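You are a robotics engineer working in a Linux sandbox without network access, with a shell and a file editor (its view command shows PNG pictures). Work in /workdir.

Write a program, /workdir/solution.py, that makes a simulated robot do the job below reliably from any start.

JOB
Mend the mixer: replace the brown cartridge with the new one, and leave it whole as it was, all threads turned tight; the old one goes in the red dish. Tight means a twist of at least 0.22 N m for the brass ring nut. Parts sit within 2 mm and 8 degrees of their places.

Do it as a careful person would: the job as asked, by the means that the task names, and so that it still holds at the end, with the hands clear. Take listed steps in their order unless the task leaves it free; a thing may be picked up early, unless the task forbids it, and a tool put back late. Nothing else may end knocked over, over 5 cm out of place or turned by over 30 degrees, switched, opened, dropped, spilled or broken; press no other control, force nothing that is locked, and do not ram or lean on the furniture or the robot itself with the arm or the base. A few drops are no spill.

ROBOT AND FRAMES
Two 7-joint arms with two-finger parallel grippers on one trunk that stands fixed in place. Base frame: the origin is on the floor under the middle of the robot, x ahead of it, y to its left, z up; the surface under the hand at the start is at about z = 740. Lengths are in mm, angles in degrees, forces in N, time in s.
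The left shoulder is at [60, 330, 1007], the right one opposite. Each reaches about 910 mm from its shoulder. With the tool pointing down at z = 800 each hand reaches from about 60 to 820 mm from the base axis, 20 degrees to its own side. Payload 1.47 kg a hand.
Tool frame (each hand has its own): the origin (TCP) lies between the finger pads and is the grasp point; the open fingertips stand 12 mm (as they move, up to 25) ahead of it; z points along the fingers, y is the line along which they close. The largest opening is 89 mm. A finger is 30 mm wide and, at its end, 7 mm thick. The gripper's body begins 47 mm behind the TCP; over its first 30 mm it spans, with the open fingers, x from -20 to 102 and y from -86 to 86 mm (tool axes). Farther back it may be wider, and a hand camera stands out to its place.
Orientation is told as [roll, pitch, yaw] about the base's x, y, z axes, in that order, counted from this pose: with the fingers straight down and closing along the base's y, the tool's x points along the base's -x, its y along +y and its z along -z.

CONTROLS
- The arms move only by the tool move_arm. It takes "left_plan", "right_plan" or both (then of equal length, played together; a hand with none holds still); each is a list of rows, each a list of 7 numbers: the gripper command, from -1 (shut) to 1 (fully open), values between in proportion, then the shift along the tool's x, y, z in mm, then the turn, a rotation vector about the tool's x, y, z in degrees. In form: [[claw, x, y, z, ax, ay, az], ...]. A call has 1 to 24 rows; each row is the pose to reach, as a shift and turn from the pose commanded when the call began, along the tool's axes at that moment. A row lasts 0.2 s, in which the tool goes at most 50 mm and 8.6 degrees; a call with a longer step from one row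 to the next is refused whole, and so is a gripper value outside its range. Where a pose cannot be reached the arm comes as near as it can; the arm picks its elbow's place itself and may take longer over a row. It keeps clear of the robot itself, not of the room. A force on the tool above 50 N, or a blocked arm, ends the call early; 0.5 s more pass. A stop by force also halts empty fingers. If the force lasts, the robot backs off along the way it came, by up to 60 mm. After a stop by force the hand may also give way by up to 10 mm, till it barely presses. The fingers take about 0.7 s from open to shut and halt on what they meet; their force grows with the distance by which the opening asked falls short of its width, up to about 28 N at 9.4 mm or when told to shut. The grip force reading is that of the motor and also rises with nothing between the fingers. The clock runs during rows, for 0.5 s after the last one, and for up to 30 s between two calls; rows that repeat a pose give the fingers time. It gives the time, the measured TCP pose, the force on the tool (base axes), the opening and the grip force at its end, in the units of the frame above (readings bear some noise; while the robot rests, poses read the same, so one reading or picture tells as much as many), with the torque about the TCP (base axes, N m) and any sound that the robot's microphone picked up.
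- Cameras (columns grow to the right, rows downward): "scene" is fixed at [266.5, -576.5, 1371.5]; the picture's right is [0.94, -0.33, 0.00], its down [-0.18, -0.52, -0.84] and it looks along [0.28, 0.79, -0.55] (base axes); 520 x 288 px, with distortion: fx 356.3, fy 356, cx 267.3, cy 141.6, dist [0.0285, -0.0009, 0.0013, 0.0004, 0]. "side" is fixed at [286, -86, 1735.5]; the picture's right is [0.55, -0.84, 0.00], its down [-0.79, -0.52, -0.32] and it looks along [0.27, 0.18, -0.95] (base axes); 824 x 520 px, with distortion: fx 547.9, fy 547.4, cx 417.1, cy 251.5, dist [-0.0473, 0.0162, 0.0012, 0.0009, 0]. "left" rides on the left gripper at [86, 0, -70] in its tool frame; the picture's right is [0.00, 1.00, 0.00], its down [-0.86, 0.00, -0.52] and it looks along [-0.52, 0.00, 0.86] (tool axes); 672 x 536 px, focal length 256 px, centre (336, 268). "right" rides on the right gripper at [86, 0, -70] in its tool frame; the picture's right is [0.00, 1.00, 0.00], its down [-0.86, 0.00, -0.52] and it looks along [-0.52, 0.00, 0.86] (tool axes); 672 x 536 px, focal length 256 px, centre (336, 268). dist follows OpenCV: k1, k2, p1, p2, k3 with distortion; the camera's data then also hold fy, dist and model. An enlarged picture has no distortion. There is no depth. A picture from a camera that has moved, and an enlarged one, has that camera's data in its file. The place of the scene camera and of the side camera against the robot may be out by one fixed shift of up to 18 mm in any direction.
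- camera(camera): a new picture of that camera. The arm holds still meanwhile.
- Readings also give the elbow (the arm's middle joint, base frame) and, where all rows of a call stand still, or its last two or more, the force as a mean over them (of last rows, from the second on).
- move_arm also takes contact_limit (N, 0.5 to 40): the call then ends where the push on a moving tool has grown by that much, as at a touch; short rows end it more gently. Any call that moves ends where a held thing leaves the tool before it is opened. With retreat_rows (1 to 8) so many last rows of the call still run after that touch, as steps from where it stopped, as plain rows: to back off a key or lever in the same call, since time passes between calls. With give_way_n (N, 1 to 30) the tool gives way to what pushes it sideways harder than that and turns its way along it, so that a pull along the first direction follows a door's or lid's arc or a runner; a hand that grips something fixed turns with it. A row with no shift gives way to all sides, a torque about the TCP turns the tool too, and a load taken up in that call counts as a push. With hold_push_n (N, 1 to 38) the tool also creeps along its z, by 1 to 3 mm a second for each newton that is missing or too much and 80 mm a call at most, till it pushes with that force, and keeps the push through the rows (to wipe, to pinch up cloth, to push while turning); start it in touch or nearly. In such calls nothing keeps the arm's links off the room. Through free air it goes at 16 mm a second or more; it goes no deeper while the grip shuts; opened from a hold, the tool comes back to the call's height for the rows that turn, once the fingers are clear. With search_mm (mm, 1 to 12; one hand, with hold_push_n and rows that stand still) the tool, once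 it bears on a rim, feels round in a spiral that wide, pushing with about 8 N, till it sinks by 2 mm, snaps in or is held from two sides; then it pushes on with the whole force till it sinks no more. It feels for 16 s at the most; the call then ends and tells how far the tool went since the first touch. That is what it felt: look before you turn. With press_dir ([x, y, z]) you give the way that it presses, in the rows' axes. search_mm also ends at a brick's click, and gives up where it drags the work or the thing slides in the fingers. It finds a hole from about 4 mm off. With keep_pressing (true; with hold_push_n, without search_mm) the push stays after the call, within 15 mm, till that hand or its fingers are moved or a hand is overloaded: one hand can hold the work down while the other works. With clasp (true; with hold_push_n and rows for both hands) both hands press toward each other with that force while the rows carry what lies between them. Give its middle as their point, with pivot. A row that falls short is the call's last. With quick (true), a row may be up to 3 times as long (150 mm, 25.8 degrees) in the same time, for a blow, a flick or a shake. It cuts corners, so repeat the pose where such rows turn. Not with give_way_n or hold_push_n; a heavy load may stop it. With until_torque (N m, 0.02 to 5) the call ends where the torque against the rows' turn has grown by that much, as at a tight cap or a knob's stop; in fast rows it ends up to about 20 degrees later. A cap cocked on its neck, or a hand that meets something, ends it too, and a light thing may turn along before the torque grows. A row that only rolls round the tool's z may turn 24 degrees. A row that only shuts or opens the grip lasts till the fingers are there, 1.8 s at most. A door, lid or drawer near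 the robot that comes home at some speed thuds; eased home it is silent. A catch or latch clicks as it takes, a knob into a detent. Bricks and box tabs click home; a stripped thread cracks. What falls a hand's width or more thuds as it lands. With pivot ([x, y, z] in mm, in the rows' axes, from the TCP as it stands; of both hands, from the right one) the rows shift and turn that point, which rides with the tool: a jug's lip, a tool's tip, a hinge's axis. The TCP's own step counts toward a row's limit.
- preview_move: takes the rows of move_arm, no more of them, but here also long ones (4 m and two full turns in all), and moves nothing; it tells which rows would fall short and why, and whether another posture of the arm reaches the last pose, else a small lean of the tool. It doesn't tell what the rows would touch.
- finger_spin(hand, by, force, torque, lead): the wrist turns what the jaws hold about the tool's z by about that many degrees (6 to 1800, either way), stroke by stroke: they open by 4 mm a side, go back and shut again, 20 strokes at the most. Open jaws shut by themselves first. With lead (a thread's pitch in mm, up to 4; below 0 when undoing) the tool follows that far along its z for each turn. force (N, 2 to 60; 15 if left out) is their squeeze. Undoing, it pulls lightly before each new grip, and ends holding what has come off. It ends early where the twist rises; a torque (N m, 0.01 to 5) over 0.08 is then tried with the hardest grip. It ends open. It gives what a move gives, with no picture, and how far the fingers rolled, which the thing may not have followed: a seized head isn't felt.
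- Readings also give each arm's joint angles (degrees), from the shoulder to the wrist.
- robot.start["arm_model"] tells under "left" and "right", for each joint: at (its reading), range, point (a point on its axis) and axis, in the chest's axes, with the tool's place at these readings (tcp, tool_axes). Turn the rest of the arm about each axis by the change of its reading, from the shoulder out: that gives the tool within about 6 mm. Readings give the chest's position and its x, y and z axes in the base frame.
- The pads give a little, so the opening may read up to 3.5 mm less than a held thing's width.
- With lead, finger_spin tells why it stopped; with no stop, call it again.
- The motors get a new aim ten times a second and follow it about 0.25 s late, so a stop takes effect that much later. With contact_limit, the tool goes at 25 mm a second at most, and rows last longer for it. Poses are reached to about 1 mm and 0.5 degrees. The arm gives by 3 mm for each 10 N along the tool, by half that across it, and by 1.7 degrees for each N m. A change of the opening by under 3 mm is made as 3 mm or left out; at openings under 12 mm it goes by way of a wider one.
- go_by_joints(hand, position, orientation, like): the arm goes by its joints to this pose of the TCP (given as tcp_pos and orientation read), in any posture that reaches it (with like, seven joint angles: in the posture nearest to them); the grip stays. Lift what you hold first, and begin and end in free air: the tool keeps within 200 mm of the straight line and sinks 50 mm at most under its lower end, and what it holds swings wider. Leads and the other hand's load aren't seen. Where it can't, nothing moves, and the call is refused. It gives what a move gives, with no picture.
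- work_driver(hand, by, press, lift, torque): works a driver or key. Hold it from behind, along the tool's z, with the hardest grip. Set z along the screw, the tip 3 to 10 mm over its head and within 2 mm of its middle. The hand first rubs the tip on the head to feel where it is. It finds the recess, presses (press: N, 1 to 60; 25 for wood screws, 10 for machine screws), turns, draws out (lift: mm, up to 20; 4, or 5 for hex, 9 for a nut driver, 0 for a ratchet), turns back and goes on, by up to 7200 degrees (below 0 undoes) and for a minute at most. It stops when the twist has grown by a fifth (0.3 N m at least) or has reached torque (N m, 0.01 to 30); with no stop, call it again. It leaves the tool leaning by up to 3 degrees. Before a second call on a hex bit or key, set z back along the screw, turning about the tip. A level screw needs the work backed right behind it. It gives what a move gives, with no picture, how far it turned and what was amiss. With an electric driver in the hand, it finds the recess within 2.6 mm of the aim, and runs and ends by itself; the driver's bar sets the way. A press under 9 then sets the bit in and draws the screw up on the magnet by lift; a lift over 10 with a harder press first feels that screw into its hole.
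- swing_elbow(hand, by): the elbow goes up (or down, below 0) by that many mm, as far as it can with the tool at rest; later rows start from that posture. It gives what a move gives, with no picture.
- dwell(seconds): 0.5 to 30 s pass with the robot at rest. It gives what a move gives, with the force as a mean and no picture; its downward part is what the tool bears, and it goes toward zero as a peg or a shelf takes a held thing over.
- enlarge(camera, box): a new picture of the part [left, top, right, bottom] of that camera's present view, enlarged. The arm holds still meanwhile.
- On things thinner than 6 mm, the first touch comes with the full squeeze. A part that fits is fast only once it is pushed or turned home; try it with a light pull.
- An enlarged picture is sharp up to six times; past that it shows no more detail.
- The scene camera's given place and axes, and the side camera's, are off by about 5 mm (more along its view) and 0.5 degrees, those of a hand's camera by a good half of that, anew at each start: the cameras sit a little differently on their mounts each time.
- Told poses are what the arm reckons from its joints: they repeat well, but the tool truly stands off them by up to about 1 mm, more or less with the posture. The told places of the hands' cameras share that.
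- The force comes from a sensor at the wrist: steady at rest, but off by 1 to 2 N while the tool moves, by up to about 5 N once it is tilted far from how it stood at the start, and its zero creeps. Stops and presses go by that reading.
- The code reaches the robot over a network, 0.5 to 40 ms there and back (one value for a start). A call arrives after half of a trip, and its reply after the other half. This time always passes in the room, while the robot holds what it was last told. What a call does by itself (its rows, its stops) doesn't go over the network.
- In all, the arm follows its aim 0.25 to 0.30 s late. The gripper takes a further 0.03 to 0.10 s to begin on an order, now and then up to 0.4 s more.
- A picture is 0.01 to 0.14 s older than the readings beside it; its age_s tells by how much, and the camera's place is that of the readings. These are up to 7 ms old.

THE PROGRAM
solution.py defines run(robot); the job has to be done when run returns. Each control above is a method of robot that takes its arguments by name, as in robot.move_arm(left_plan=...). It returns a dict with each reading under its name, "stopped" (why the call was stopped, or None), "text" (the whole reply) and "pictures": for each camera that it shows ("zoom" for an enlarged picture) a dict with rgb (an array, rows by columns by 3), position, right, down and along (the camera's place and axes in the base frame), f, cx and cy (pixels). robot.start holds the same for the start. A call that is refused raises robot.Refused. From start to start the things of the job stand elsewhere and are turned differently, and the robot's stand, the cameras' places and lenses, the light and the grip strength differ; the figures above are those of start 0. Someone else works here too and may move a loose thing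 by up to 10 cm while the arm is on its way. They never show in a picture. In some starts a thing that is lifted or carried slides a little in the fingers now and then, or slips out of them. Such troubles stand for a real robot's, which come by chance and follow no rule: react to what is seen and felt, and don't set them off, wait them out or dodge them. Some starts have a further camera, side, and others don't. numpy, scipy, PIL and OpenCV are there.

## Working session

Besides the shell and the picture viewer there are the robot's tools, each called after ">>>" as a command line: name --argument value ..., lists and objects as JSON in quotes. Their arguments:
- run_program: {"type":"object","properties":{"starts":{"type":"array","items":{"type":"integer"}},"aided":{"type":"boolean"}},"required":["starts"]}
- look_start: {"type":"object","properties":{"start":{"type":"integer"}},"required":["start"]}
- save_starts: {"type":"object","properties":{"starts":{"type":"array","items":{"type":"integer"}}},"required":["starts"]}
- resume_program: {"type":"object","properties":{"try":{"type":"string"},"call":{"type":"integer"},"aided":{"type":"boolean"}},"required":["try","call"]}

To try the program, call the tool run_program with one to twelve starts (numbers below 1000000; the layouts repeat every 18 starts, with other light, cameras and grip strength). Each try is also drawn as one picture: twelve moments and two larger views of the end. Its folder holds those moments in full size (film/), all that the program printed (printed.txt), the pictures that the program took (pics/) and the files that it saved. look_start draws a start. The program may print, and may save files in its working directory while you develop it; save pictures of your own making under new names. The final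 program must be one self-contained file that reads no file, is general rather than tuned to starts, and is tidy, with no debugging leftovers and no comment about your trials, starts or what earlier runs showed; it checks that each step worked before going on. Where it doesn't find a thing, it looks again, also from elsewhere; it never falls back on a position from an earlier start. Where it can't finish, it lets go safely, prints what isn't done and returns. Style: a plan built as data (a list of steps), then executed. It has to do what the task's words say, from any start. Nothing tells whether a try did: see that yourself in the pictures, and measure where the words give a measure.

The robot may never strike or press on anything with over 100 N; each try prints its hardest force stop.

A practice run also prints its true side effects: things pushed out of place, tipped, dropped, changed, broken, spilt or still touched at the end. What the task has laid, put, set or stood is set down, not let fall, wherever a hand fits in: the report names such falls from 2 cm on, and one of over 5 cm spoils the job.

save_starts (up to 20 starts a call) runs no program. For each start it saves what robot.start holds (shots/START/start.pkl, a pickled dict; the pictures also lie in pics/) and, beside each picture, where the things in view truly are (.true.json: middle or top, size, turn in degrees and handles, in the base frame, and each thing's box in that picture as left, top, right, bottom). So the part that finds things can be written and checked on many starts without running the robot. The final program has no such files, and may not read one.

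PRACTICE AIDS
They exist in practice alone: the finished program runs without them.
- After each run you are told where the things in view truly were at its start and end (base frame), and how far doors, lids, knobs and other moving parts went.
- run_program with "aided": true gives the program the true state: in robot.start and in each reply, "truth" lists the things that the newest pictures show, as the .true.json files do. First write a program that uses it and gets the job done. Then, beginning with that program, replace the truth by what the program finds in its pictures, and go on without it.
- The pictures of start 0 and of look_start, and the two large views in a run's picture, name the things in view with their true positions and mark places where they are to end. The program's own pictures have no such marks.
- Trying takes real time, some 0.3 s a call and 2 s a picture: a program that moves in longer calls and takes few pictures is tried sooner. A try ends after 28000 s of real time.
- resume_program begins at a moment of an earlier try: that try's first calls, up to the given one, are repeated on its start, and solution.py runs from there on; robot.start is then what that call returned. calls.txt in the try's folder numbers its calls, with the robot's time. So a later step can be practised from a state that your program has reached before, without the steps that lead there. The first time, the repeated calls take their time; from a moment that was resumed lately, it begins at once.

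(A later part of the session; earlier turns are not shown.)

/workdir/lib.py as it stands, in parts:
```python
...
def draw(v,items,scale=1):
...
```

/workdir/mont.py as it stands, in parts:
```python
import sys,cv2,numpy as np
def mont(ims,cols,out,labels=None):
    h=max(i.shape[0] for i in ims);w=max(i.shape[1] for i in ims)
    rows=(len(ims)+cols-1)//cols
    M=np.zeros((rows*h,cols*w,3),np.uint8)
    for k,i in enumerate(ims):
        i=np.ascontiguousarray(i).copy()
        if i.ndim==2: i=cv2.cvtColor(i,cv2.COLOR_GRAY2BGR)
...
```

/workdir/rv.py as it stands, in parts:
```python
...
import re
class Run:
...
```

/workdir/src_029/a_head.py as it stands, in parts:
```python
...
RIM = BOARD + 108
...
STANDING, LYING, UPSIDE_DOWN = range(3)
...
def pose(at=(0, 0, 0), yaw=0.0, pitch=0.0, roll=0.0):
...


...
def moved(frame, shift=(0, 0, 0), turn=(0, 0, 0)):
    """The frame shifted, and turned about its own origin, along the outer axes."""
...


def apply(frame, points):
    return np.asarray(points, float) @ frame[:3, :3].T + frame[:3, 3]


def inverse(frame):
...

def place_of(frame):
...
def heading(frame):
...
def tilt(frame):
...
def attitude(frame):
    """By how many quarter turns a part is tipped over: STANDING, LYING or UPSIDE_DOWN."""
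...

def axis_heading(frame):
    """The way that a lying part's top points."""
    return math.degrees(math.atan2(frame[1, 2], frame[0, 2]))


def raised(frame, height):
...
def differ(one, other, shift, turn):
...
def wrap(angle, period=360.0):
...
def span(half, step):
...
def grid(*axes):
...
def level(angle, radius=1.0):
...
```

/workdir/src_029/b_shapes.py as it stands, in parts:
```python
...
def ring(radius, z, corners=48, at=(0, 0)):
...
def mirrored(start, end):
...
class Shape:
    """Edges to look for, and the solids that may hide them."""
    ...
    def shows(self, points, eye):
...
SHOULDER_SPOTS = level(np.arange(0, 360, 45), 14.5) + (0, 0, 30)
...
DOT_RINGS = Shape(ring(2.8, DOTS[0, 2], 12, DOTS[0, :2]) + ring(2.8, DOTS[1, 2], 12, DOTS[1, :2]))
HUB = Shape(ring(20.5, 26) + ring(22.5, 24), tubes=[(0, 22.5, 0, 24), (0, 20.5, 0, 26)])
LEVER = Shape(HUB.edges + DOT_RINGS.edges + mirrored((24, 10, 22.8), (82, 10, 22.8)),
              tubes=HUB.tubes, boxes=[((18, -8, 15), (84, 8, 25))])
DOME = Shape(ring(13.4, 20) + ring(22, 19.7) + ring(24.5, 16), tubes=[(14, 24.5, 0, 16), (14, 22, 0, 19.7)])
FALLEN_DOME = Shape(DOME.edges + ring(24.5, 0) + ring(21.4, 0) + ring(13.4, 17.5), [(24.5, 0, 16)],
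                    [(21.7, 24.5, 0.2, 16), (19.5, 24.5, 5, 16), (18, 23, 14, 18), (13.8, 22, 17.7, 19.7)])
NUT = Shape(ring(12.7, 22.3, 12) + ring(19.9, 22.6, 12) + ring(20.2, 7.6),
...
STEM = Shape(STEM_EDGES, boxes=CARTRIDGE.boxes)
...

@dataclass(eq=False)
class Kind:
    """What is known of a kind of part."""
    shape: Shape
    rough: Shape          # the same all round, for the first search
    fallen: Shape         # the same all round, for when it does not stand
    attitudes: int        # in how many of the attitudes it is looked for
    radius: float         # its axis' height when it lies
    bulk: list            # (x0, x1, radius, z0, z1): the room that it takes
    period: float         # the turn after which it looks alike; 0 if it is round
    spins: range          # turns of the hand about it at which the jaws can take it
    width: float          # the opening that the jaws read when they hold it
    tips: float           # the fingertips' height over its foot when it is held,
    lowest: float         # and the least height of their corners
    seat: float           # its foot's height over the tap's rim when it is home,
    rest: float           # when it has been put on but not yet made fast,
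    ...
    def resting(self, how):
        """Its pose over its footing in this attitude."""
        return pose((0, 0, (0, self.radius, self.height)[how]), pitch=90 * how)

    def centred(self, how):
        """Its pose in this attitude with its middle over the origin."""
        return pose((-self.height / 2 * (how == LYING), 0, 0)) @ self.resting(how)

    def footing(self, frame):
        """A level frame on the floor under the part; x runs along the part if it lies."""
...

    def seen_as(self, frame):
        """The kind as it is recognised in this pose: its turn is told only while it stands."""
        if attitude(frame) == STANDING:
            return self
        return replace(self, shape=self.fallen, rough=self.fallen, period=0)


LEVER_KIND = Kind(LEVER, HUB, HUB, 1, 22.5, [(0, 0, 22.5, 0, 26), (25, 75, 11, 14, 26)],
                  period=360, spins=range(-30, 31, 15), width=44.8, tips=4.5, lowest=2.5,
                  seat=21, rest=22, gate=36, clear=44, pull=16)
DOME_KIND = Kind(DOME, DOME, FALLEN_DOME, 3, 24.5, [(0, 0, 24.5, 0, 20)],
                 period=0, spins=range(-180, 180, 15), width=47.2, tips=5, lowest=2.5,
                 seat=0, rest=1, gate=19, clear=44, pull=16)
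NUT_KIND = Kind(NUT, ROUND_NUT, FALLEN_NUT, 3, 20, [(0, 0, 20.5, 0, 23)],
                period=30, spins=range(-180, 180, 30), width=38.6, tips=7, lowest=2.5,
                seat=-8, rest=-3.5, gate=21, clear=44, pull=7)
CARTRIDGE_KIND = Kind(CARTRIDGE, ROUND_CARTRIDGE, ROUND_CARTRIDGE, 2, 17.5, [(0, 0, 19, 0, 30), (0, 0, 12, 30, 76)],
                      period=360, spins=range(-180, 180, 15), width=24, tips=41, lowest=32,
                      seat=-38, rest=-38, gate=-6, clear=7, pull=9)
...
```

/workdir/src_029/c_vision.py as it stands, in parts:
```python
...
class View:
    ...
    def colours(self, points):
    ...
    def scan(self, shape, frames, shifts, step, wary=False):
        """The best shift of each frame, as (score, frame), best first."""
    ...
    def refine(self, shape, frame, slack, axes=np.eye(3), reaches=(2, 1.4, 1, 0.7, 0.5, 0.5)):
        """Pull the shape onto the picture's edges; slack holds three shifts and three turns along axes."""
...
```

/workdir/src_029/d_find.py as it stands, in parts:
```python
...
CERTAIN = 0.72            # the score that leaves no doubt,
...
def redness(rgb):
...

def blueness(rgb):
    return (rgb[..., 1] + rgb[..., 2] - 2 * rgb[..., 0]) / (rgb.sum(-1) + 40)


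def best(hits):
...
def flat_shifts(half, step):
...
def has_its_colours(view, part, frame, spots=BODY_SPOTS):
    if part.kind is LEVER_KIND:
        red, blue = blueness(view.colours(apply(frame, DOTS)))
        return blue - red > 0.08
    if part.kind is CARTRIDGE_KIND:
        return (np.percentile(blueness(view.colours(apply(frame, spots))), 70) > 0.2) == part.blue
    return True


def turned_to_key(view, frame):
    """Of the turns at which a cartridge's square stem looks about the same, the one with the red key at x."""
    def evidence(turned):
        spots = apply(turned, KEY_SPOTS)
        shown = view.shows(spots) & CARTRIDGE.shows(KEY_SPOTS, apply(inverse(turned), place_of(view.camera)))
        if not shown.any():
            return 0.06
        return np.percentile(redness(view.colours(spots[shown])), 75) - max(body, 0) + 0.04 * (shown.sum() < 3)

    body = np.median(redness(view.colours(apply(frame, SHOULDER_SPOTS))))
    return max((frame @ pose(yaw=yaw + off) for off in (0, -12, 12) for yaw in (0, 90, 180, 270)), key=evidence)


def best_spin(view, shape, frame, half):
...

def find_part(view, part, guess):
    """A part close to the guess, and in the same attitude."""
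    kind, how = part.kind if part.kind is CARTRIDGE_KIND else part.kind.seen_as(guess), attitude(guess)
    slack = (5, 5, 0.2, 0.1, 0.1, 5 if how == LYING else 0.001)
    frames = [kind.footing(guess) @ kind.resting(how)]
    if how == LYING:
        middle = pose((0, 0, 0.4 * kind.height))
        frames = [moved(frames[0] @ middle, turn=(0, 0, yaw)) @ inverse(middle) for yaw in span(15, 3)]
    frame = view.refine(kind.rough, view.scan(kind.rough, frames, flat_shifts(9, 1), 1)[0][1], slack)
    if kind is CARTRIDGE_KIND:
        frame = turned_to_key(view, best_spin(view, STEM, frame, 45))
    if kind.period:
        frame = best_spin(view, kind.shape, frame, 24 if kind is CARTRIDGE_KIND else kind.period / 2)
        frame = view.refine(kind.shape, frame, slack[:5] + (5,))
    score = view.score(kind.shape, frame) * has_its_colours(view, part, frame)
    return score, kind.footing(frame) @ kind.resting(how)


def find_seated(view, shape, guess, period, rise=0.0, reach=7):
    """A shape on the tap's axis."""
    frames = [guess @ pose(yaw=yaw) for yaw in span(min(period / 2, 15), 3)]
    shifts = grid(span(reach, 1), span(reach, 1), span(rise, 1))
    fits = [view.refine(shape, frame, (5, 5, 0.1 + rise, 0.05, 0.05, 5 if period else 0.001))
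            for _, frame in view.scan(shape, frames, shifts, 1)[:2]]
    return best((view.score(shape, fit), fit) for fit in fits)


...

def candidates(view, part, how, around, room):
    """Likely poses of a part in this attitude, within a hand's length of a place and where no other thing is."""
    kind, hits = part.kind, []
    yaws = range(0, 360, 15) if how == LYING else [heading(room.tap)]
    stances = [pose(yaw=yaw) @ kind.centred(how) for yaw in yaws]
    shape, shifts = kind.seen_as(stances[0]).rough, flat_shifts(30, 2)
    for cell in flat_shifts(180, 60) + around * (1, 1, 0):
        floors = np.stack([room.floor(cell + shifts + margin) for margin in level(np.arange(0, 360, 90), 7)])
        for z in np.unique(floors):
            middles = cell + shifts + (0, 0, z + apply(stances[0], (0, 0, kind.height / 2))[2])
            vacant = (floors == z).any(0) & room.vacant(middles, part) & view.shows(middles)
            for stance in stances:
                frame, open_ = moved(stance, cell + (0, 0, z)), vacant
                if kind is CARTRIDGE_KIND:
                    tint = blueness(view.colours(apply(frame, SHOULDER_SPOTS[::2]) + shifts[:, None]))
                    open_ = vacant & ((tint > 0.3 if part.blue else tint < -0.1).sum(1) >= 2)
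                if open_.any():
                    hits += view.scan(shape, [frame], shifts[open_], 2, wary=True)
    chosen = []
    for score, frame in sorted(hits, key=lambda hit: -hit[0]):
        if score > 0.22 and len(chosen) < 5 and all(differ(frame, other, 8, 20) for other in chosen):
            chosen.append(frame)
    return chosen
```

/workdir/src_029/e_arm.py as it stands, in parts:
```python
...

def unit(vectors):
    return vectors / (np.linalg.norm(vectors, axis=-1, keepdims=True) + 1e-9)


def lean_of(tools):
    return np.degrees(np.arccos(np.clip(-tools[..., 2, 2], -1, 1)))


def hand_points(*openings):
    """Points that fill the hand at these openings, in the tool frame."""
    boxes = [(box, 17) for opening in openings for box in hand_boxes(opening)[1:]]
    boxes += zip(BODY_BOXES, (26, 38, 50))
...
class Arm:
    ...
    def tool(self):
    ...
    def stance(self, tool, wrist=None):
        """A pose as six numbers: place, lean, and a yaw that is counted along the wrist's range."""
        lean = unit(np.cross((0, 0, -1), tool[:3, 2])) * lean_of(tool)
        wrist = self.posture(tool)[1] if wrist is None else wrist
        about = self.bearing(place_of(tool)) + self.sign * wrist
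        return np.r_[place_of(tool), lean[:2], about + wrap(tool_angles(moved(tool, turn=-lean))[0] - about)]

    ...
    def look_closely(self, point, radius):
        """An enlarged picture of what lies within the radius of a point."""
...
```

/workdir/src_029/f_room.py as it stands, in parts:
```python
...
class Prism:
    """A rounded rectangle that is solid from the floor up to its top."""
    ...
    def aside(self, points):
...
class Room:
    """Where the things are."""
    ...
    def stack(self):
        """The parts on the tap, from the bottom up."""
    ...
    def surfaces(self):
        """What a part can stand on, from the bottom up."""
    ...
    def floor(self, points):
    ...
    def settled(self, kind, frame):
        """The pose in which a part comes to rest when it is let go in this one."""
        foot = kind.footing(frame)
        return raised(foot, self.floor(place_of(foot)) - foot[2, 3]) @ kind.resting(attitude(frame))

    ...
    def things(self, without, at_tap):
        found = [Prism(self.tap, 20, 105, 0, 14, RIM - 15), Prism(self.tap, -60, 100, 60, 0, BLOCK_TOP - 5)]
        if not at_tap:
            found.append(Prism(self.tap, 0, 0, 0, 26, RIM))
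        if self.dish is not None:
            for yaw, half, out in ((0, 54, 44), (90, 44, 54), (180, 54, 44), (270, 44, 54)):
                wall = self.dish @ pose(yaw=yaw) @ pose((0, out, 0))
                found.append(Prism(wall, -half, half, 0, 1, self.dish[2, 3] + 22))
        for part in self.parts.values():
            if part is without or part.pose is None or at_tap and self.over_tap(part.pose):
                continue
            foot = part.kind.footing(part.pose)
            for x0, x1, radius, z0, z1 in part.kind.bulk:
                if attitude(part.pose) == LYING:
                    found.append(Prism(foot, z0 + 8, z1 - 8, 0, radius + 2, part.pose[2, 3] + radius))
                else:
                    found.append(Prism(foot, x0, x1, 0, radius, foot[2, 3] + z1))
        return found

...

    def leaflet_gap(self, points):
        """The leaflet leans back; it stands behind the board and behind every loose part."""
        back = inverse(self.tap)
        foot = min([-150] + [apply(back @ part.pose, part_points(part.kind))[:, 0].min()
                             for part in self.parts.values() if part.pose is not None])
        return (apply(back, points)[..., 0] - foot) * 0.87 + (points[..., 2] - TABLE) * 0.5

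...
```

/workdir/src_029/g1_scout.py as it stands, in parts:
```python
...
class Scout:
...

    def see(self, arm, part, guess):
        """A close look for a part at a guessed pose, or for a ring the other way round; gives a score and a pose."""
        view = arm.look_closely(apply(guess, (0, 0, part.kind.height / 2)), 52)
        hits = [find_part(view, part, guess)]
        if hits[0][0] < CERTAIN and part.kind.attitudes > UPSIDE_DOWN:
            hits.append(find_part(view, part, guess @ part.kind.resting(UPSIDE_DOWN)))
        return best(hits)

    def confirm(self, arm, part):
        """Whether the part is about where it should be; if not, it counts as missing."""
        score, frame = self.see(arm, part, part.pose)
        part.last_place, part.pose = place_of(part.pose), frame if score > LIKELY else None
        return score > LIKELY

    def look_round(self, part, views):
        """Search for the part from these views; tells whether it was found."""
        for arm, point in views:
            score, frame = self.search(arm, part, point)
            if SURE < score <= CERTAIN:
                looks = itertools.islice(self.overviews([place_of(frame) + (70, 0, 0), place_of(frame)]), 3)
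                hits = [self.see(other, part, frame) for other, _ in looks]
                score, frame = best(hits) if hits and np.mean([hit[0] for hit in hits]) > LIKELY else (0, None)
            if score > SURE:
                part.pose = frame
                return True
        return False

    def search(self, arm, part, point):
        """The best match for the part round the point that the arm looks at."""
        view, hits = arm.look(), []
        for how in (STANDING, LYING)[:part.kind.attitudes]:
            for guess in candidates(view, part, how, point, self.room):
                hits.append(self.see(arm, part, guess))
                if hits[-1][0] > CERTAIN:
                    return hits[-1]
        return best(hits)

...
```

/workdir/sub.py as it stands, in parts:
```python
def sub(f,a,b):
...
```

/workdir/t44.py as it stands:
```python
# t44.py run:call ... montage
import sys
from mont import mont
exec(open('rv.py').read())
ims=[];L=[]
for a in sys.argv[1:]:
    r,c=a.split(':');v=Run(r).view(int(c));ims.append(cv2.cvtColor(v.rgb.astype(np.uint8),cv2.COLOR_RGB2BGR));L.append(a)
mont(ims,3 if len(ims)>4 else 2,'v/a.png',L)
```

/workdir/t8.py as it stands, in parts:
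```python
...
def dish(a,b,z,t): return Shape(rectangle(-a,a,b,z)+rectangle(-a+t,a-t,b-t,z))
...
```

```bash
cd /workdir; python t44.py 029_start3:71 029_start3:78 029_start1:75 029_start11:77 029_start10:492 029_start12:310
```

```text
(no output)
```

View /workdir/v/a.png

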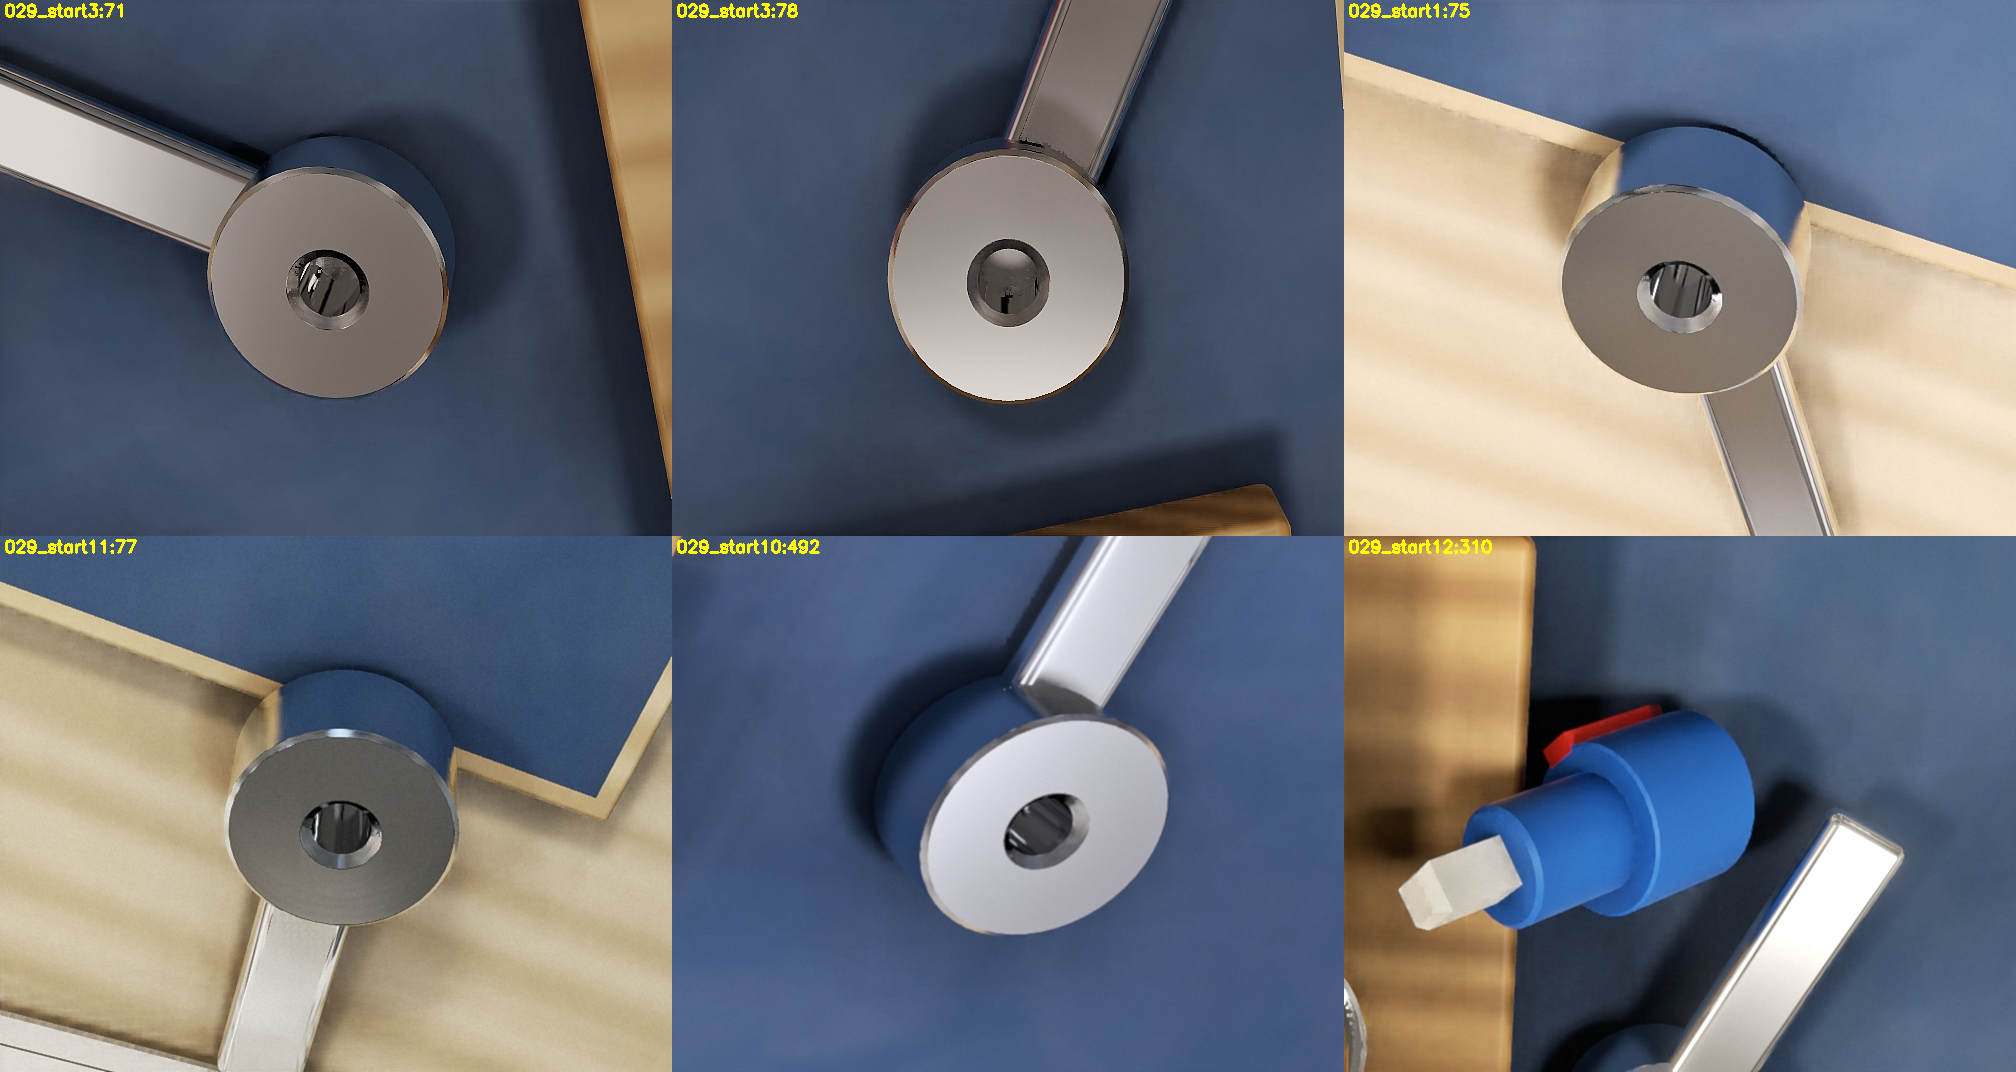

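```bash
cd /workdir; cat sub.py; cat > ed1.py <<'E'
from sub import sub
# ---- geometry
sub('a_head.py', '''def axis_heading(frame):''', '''def askew(frame):
    """Whether a part leans on something, between two attitudes."""
    return abs(wrap(tilt(frame), 90)) > 7


def axis_heading(frame):''')
sub('a_head.py', '''def apply(frame, points):''', '''def unit(vectors):
    return vectors / (np.linalg.norm(vectors, axis=-1, keepdims=True) + 1e-9)


def turn_onto(one, other):
    """The shortest rotation vector that turns one direction into the other."""
    normal = np.cross(one, other)
    return unit(normal) * math.degrees(math.atan2(np.linalg.norm(normal), np.dot(one, other)))


def apply(frame, points):''')
sub('e_arm.py', '''def unit(vectors):
    return vectors / (np.linalg.norm(vectors, axis=-1, keepdims=True) + 1e-9)


''', '')
sub('e_arm.py', '''lean = unit(np.cross((0, 0, -1), tool[:3, 2])) * lean_of(tool)''', '''lean = turn_onto((0, 0, -1), tool[:3, 2])''')
# ---- shapes
sub('b_shapes.py', '''LEVER = Shape(HUB.edges + DOT_RINGS.edges + mirrored((24, 10, 22.8), (82, 10, 22.8)),
              tubes=HUB.tubes, boxes=[((18, -8, 15), (84, 8, 25))])
''', '''LEVER = Shape(HUB.edges + DOT_RINGS.edges + mirrored((24, 10, 22.8), (82, 10, 22.8)),
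              tubes=HUB.tubes, boxes=[((18, -8, 15), (84, 8, 25))])
SOLE = Shape(ring(21.8, 0) + ring(7.8, 0), tubes=HUB.tubes)
FALLEN_LEVER = Shape(SOLE.edges + mirrored((24, 9.5, 16.5), (82, 9.5, 16.5)), tubes=HUB.tubes, boxes=LEVER.boxes)
''')
sub('b_shapes.py', '''    attitudes: int        # in how many of the attitudes it is looked for
''', '''    attitudes: tuple      # the attitudes in which it is looked for
''')
sub('b_shapes.py', '''        """Its pose over its footing in this attitude."""
        return pose((0, 0, (0, self.radius, self.height)[how]), pitch=90 * how)
''', '''        """Its pose over its footing when it is tipped over by so many quarter turns."""
        cos, sin, _ = level(90 * how)
        return pose((0, 0, self.radius * sin + self.height * max(-cos, 0)), pitch=90 * how)
''')
sub('b_shapes.py', '''        """Its pose in this attitude with its middle over the origin."""
        return pose((-self.height / 2 * (how == LYING), 0, 0)) @ self.resting(how)
''', '''        """The same, with its middle over the origin."""
        return pose((-self.height / 2 * level(90 * how)[1], 0, 0)) @ self.resting(how)
''')
sub('b_shapes.py', '''    def seen_as(self, frame):
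        """The kind as it is recognised in this pose: its turn is told only while it stands."""
        if attitude(frame) == STANDING:
            return self
        return replace(self, shape=self.fallen, rough=self.fallen, period=0)
''', '''    def levelled(self, frame):
        return self.footing(frame) @ self.resting(attitude(frame))

    def bed(self, frame):
        """The footing, tipped along with a part that is askew."""
        ideal = self.levelled(frame)
        return moved(ideal, turn=turn_onto(ideal[:3, 2], frame[:3, 2])) @ inverse(self.resting(attitude(frame)))

    def seen_as(self, frame):
        """The kind as it is recognised in this pose: only the lever's turn is told when it does not stand."""
        if self is LEVER_KIND and attitude(frame) != STANDING:
            return replace(self, shape=FALLEN_LEVER, rough=self.fallen)
        if self is LEVER_KIND or attitude(frame) == STANDING and not askew(frame):
            return self
        return replace(self, shape=self.fallen, rough=self.fallen, period=0)
''')
sub('b_shapes.py', '''LEVER_KIND = Kind(LEVER, HUB, HUB, 1, 22.5, [''', '''LEVER_KIND = Kind(LEVER, HUB, SOLE, (STANDING, UPSIDE_DOWN), 22.5, [''')
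sub('b_shapes.py', '''FALLEN_DOME, 3, 24.5''', '''FALLEN_DOME, (STANDING, LYING, UPSIDE_DOWN), 24.5''')
sub('b_shapes.py', '''FALLEN_NUT, 3, 20''', '''FALLEN_NUT, (STANDING, LYING, UPSIDE_DOWN), 20''')
sub('b_shapes.py', '''ROUND_CARTRIDGE, 2, 17.5, [(0, 0, 19, 0, 30), (0, 0, 12, 30, 76)],
''', '''ROUND_CARTRIDGE, (STANDING, LYING), 17.5,
                      [(0, 0, 19, 0, 30), (0, 0, 12, 30, 76)],
''')
sub('b_shapes.py', '''

@dataclass(eq=False)
class Part:''', '''
HANDLE_WIDTH = 20.0
ON_RIM = pose((-22.5, 0, 0), pitch=-50) @ pose((22.5, 0, 0))      # from here the lever falls onto its foot


@dataclass(eq=False)
class Part:''')
# ---- finders
sub('d_find.py', '''def blueness(rgb):''', '''def crimson(rgb):
    """Redness that wood and brown do not have."""
    return redness(rgb) - np.maximum(rgb[..., 1] - rgb[..., 2], 0) / (rgb.sum(-1) + 40)


def blueness(rgb):''')
sub('d_find.py', '''    if part.kind is LEVER_KIND:
        red, blue''', '''    if part.kind is LEVER_KIND and attitude(frame) == STANDING:
        red, blue''')
sub('d_find.py', '''np.percentile(redness(view.colours(spots[shown])), 75)''', '''np.percentile(crimson(view.colours(spots[shown])), 75)''')
sub('d_find.py', '''body = np.median(redness(''', '''body = np.median(crimson(''')
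s=open('src/d_find.py').read()
a=s.index('def find_part('); b=s.index('def find_seated(')
s=s[:a]+'''def variations(view, kind, guess):
    """The poses and shifts to try round a guess, and the slack for refining the best of them."""
    middle = pose((0, 0, 0.4 * kind.height))
    if askew(guess):
        frames = [guess @ middle @ pose(pitch=pitch, roll=roll) for pitch, roll in grid(span(10, 5), span(10, 5))]
        sight = Rotation.from_rotvec(turn_onto((0, 0, 1), place_of(guess @ middle - view.camera)), degrees=True)
        shifts, slack = sight.apply(grid(span(7, 1), span(7, 1), span(10, 5))), (5, 5, 5, 5, 5, 5)
    else:
        lying = attitude(guess) == LYING
        frames = [moved(kind.levelled(guess) @ middle, turn=(0, 0, yaw)) for yaw in span(15 * lying, 3)]
        shifts, slack = flat_shifts(9, 1), (5, 5, 0.2, 0.1, 0.1, 5 if lying else 0.001)
    return [frame @ inverse(middle) for frame in frames], shifts, slack


def find_part(view, part, guess):
    """A part close to the guess, and in about the same attitude."""
    kind = part.kind if part.kind is CARTRIDGE_KIND else part.kind.seen_as(guess)
    frames, shifts, slack = variations(view, kind, guess)
    frame = view.refine(kind.rough, view.scan(kind.rough, frames, shifts, 1)[0][1], slack)
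    if kind is CARTRIDGE_KIND:
        frame = turned_to_key(view, best_spin(view, STEM, frame, 45))
    if kind.period:
        frame = best_spin(view, kind.shape, frame, 24 if kind is CARTRIDGE_KIND else kind.period / 2)
        frame = view.refine(kind.shape, frame, slack[:5] + (5,))
    score = view.score(kind.shape, frame) * has_its_colours(view, part, frame) * (attitude(frame) in kind.attitudes)
    return score, (kind.bed if askew(guess) else kind.footing)(frame) @ kind.resting(attitude(frame))


'''+s[b:]
a=s.index('def candidates(')
s=s[:a]+'''def stances(kind, room, leaning):
    """Groups of poses, centred over the origin, in which to look for a part: level ones, or ones that are askew."""
    if leaning:
        return [[pose(yaw=yaw) @ kind.centred(how) for how in np.arange(1, 12) / 6
                 if how != LYING and round(how) in kind.attitudes and (how < 1.4 or UPSIDE_DOWN in kind.attitudes)
                 for yaw in np.linspace(0, 360, round(24 * level(90 * how)[1]), endpoint=False)]]
    lying = [pose(yaw=yaw) @ kind.centred(LYING) for yaw in range(0, 360, 15)]
    return [[pose(yaw=heading(room.tap))]] + [lying] * (LYING in kind.attitudes)


def candidates(view, part, group, around, room):
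    """Likely poses of a part, from a group of stances, within a hand's length of a place and where it could rest."""
    kind, hits, shifts = part.kind, [], flat_shifts(30, 2)
    for cell in flat_shifts(180, 60) + around * (1, 1, 0):
        floors = np.stack([room.floor(cell + shifts + margin) for margin in level(np.arange(0, 360, 90), 7)])
        for z in np.unique(floors):
            middles = cell + shifts + (0, 0, z + apply(group[0], (0, 0, kind.height / 2))[2])
            vacant = (floors == z).any(0) & room.vacant(middles, part) & view.shows(middles)
            if askew(group[0]):
                vacant &= room.propped(cell + shifts + (0, 0, z), part)
            for stance in group if vacant.any() else []:
                frame, open_ = moved(stance, cell + (0, 0, z)), vacant
                if kind is CARTRIDGE_KIND:
                    tint = blueness(view.colours(apply(frame, SHOULDER_SPOTS[::2]) + shifts[:, None]))
                    open_ = vacant & ((tint > 0.3 if part.blue else tint < -0.1).sum(1) >= 2)
                if open_.any():
                    hits += view.scan(kind.seen_as(frame).rough, [frame], shifts[open_], 2, wary=True)
    chosen = []
    for score, frame in sorted(hits, key=lambda hit: -hit[0]):
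        if score > 0.22 and len(chosen) < 5 and all(differ(frame, other, 8, 20) for other in chosen):
            chosen.append(frame)
    return chosen


'''
open('src/d_find.py','w').write(s)
# ---- room
sub('f_room.py', '''        foot = kind.footing(frame)
        return raised(foot,''', '''        if kind is LEVER_KIND and attitude(frame) == LYING:
            frame = frame @ inverse(ON_RIM)
        foot = kind.footing(frame)
        return raised(foot,''')
sub('f_room.py', '''found.append(Prism(foot, x0, x1, 0, radius, foot[2, 3] + z1))''', '''found.append(Prism(pose(place_of(foot), heading(part.pose)), x0, x1, 0, radius, foot[2, 3] + z1))''')
sub('f_room.py', '''    def leaflet_gap(self''', '''    def propped(self, points, part):
        """Whether, at these points on the floor, there is something near that the part could lean on."""
        props = self.things(part, False) + self.surfaces()
        return np.any([(np.abs(prop.aside(points)) < 32) & (prop.top > points[..., 2]) for prop in props], axis=0)

    def leaflet_gap(self''')
# ---- scout
sub('g1_scout.py', '''    def see(self, arm, part, guess):
        """A close look for a part at a guessed pose, or for a ring the other way round; gives a score and a pose."""
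        view = arm.look_closely(apply(guess, (0, 0, part.kind.height / 2)), 52)
        hits = [find_part(view, part, guess)]
        if hits[0][0] < CERTAIN and part.kind.attitudes > UPSIDE_DOWN:
            hits.append(find_part(view, part, guess @ part.kind.resting(UPSIDE_DOWN)))
        return best(hits)
''', '''    def see(self, arm, part, guess, doubt=0.0):
        """A close look for a part at a guessed pose; the other way round, it needs a score above doubt."""
        view = arm.look_closely(apply(guess, (0, 0, part.kind.height / 2)), 52)
        hit = find_part(view, part, guess)
        if hit[0] < CERTAIN and UPSIDE_DOWN in part.kind.attitudes:
            other = find_part(view, part, guess @ part.kind.resting(UPSIDE_DOWN))
            return other if other[0] > max(hit[0], doubt) else hit
        return hit
''')
sub('g1_scout.py', '''self.see(arm, part, part.pose)''', '''self.see(arm, part, part.pose, CERTAIN)''')
sub('g1_scout.py', '''    def look_round(self, part, views):''', '''    def look_round(self, part, views, leaning=False):''')
sub('g1_scout.py', '''self.search(arm, part, point)''', '''self.search(arm, part, point, leaning)''')
sub('g1_scout.py', '''    def search(self, arm, part, point):''', '''    def search(self, arm, part, point, leaning):''')
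sub('g1_scout.py', '''        for how in (STANDING, LYING)[:part.kind.attitudes]:
            for guess in candidates(view, part, how, point, self.room):''', '''        for group in stances(part.kind, self.room, leaning):
            for guess in candidates(view, part, group, point, self.room):''')
E
python ed1.py; cat > t47.py <<'E'
exec(open('rv.py').read())
import time
def room_of(run):
    T=open(f'runs/{run}/trace.txt').read();last=lambda p:re.findall(p,T)[-1]
    R=Room();tap=eval(last(r'find_on_tap.*-> \(0\.[6-9]\d, P(\[.*?\])'));dish=eval(last(r'find_dish.*-> \(0\.[6-9]\d, P(\[.*?\])'));board=eval(last(r'find_board.*-> \(0\.[6-9]\d, P(\[.*?\])'))
    R.tap=pose((tap[0],tap[1],RIM),180);R.dish=pose(dish[:3],dish[3]);R.board=pose(board[:3],board[3]);return R
def F(f): return f'{place_of(f)} h{heading(f):.0f} ax{axis_heading(f):.0f} t{tilt(f):.1f}'
if __name__=='__main__':
  ims=[]
  for run,c,z,key,pt in (('029_start3',70,71,'lever',(530,-87)),('029_start1',74,75,'lever',(722,204)),('029_start11',76,77,'lever',(674,237)),('029_start10',491,492,'lever',(627,189)),('029_start6',101,102,'lever',(580,390)),('029_start12',309,310,'new',(603,40))):
    R=Run(run);room=room_of(run);part=room.parts[key];v=R.view(c);vz=R.view(z);out=[]
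    for leaning in (False,True):
        for g in stances(part.kind,room,leaning):
            t=time.time();C=candidates(v,part,g,np.r_[pt,769.],room);print(run,leaning,len(g),f'{time.time()-t:.1f}s')
            for f in C[:3]:
                t=time.time();H=[find_part(vz,part,f)]+([find_part(vz,part,f@part.kind.resting(2))] if key=='lever' else []);s,h=best(H)
                print('    ',F(f),'->',round(s,2),F(h),f'{time.time()-t:.1f}s');out.append((s,h))
    s,h=best(out);ims.append(draw(vz,[(part.kind.seen_as(h).shape,h)]))
  mont(ims,3,'v/a.png')
E
python t47.py
```

```text
def sub(f,a,b):
    f='/workdir/src/'+f if '/' not in f else f
    s=open(f).read(); assert s.count(a)==1,(f,a,s.count(a)); open(f,'w').write(s.replace(a,b))
029_start3 False 1 1.0s
     [ 522. -125.  749.] h180 ax0 t0.0 -> 0.82 [ 521.98 -123.93  775.04] h-126 ax54 t180.0 0.8s
     [642.  21. 775.] h180 ax0 t0.0 -> 0.0 [630.9   9.9 775. ] h0 ax0 t0.0 0.3s
     [664.  31. 749.] h180 ax0 t0.0 -> 0.0 [652.9  19.9 749. ] h0 ax0 t0.0 0.3s
029_start3 True 70 9.4s
     [662.32  39.91 745.82] h-60 ax-60 t15.0 -> 0.0 [661.34  32.69 759.37] h120 ax4 t11.2 0.3s
     [663.68  34.09 770.94] h-60 ax120 t165.0 -> 0.0 [665.68  28.75 783.87] h118 ax143 t153.2 0.3s
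     [654.32  35.91 754.82] h-60 ax-60 t15.0 -> 0.0 [653.37  28.7  768.37] h120 ax4 t11.2 0.3s
029_start1 False 1 0.8s
     [774. 184. 740.] h180 ax0 t0.0 -> 0.73 [773.03 184.55 766.02] h36 ax-144 t180.0 0.8s
     [766. 184. 749.] h180 ax0 t0.0 -> 0.64 [769.04 184.03 774.93] h36 ax-144 t180.0 0.7s
     [584. 186. 749.] h180 ax0 t0.0 -> 0.0 [572.9 174.9 749. ] h0 ax0 t0.0 0.3s
029_start1 True 70 4.5s
     [769.68 182.91 770.94] h60 ax-120 t165.0 -> 0.81 [771.73 184.3  770.27] h34 ax178 t173.5 1.2s
     [771.36 182.   770.94] h-0 ax180 t165.0 -> 0.76 [770.   183.83 772.53] h35 ax148 t174.4 1.2s
     [769.68 183.09 770.94] h-60 ax120 t165.0 -> 0.81 [771.7  184.3  770.34] h34 ax177 t173.5 1.1s
029_start11 False 1 0.8s
     [724. 255. 740.] h180 ax0 t0.0 -> 0.74 [723.85 254.82 766.09] h6 ax-174 t180.0 0.8s
     [876. 125. 740.] h180 ax0 t0.0 -> 0.0 [864.9 113.9 740. ] h0 ax0 t0.0 0.3s
     [658.  95. 775.] h180 ax0 t0.0 -> 0.0 [646.9  83.9 775. ] h0 ax0 t0.0 0.3s
029_start11 True 70 4.2s
     [727.36 253.   745.82] h180 ax180 t15.0 -> 0.76 [721.14 254.03 771.39] h6 ax-150 t178.0 1.1s
     [719.43 251.68 774.29] h-159 ax21 t135.0 -> 0.0 [720.12 253.53 770.4 ] h-160 ax20 t122.2 0.6s
     [720.64 253.   770.94] h180 ax0 t165.0 -> 0.76 [721.13 254.03 771.39] h6 ax-151 t178.1 0.9s
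029_start10 False 1 0.6s
     [609. 337. 749.] h180 ax0 t0.0 -> 0.93 [609.63 338.31 774.85] h-179 ax1 t180.0 0.8s
     [671. 203. 775.] h180 ax0 t0.0 -> 0.0 [663.4 195.4 801. ] h120 ax-60 t180.0 0.4s
     [651. 147. 775.] h180 ax0 t0.0 -> 0.0 [639.9 135.9 775. ] h0 ax0 t0.0 0.4s
029_start10 True 70 8.7s
     [680.63 197.75 786.25] h150 ax150 t30.0 -> 0.0 [681.71 196.39 798.66] h104 ax177 t22.3 0.4s
     [676.25 214.63 786.25] h-120 ax-120 t30.0 -> 0.01 [672.99 203.48 822.37] h126 ax32 t157.9 0.5s
     [683.5  203.   786.25] h180 ax180 t30.0 -> 0.0 [683.17 203.09 798.54] h127 ax-153 t22.4 0.4s
029_start6 False 1 0.8s
     [704. 492. 740.] h180 ax0 t0.0 -> 0.7 [703.9  492.13 765.88] h70 ax-110 t180.0 0.9s
     [644. 292. 749.] h180 ax0 t0.0 -> 0.0 [632.9 280.9 749. ] h0 ax0 t0.0 0.3s
     [644. 302. 749.] h180 ax0 t0.0 -> 0.0 [632.9 290.9 749. ] h0 ax0 t0.0 0.4s
029_start6 True 70 4.5s
     [675.82 192.84 790.91] h-148 ax-148 t45.0 -> 0.0 [659.64 189.25 797.1 ] h28 ax-131 t36.2 0.4s
     [652.   188.5  786.25] h-90 ax-90 t30.0 -> 0.0 [635.86 183.68 792.51] h88 ax-63 t22.3 0.5s
     [667.04 191.69 790.91] h-169 ax-169 t45.0 -> 0.0 [651.18 189.22 797.04] h7 ax-152 t36.2 0.4s
029_start12 False 1 0.4s
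     [569.  80. 749.] h180 ax0 t0.0 -> 0.16 [571.03  91.87 748.99] h38 ax0 t0.0 0.4s
029_start12 False 24 1.9s
     [581.   52.  766.5] h90 ax90 t90.0 -> 0.19 [581.16  52.34 766.49] h89 ax89 t90.0 0.5s
     [577.16 102.71 766.5 ] h-75 ax-75 t90.0 -> 0.29 [569.63  99.98 766.5 ] h-69 ax-69 t90.0 0.3s
     [588.84  43.29 766.5 ] h105 ax105 t90.0 -> 0.2 [579.46  53.26 766.52] h93 ax93 t90.0 0.4s
029_start12 True 123 5.9s
     [576.52  84.76 761.37] h-85 ax-85 t45.0 -> 0.78 [575.41  86.08 760.52] h-80 ax-80 t49.7 1.2s
     [570.52 100.76 761.37] h-85 ax-85 t45.0 -> 0.35 [571.18  92.58 765.74] h-68 ax-94 t36.3 1.3s
     [581.5   39.38 785.57] h-86 ax94 t105.0 -> 0.39 [584.18  41.31 789.36] h-77 ax103 t111.6 0.9s
```

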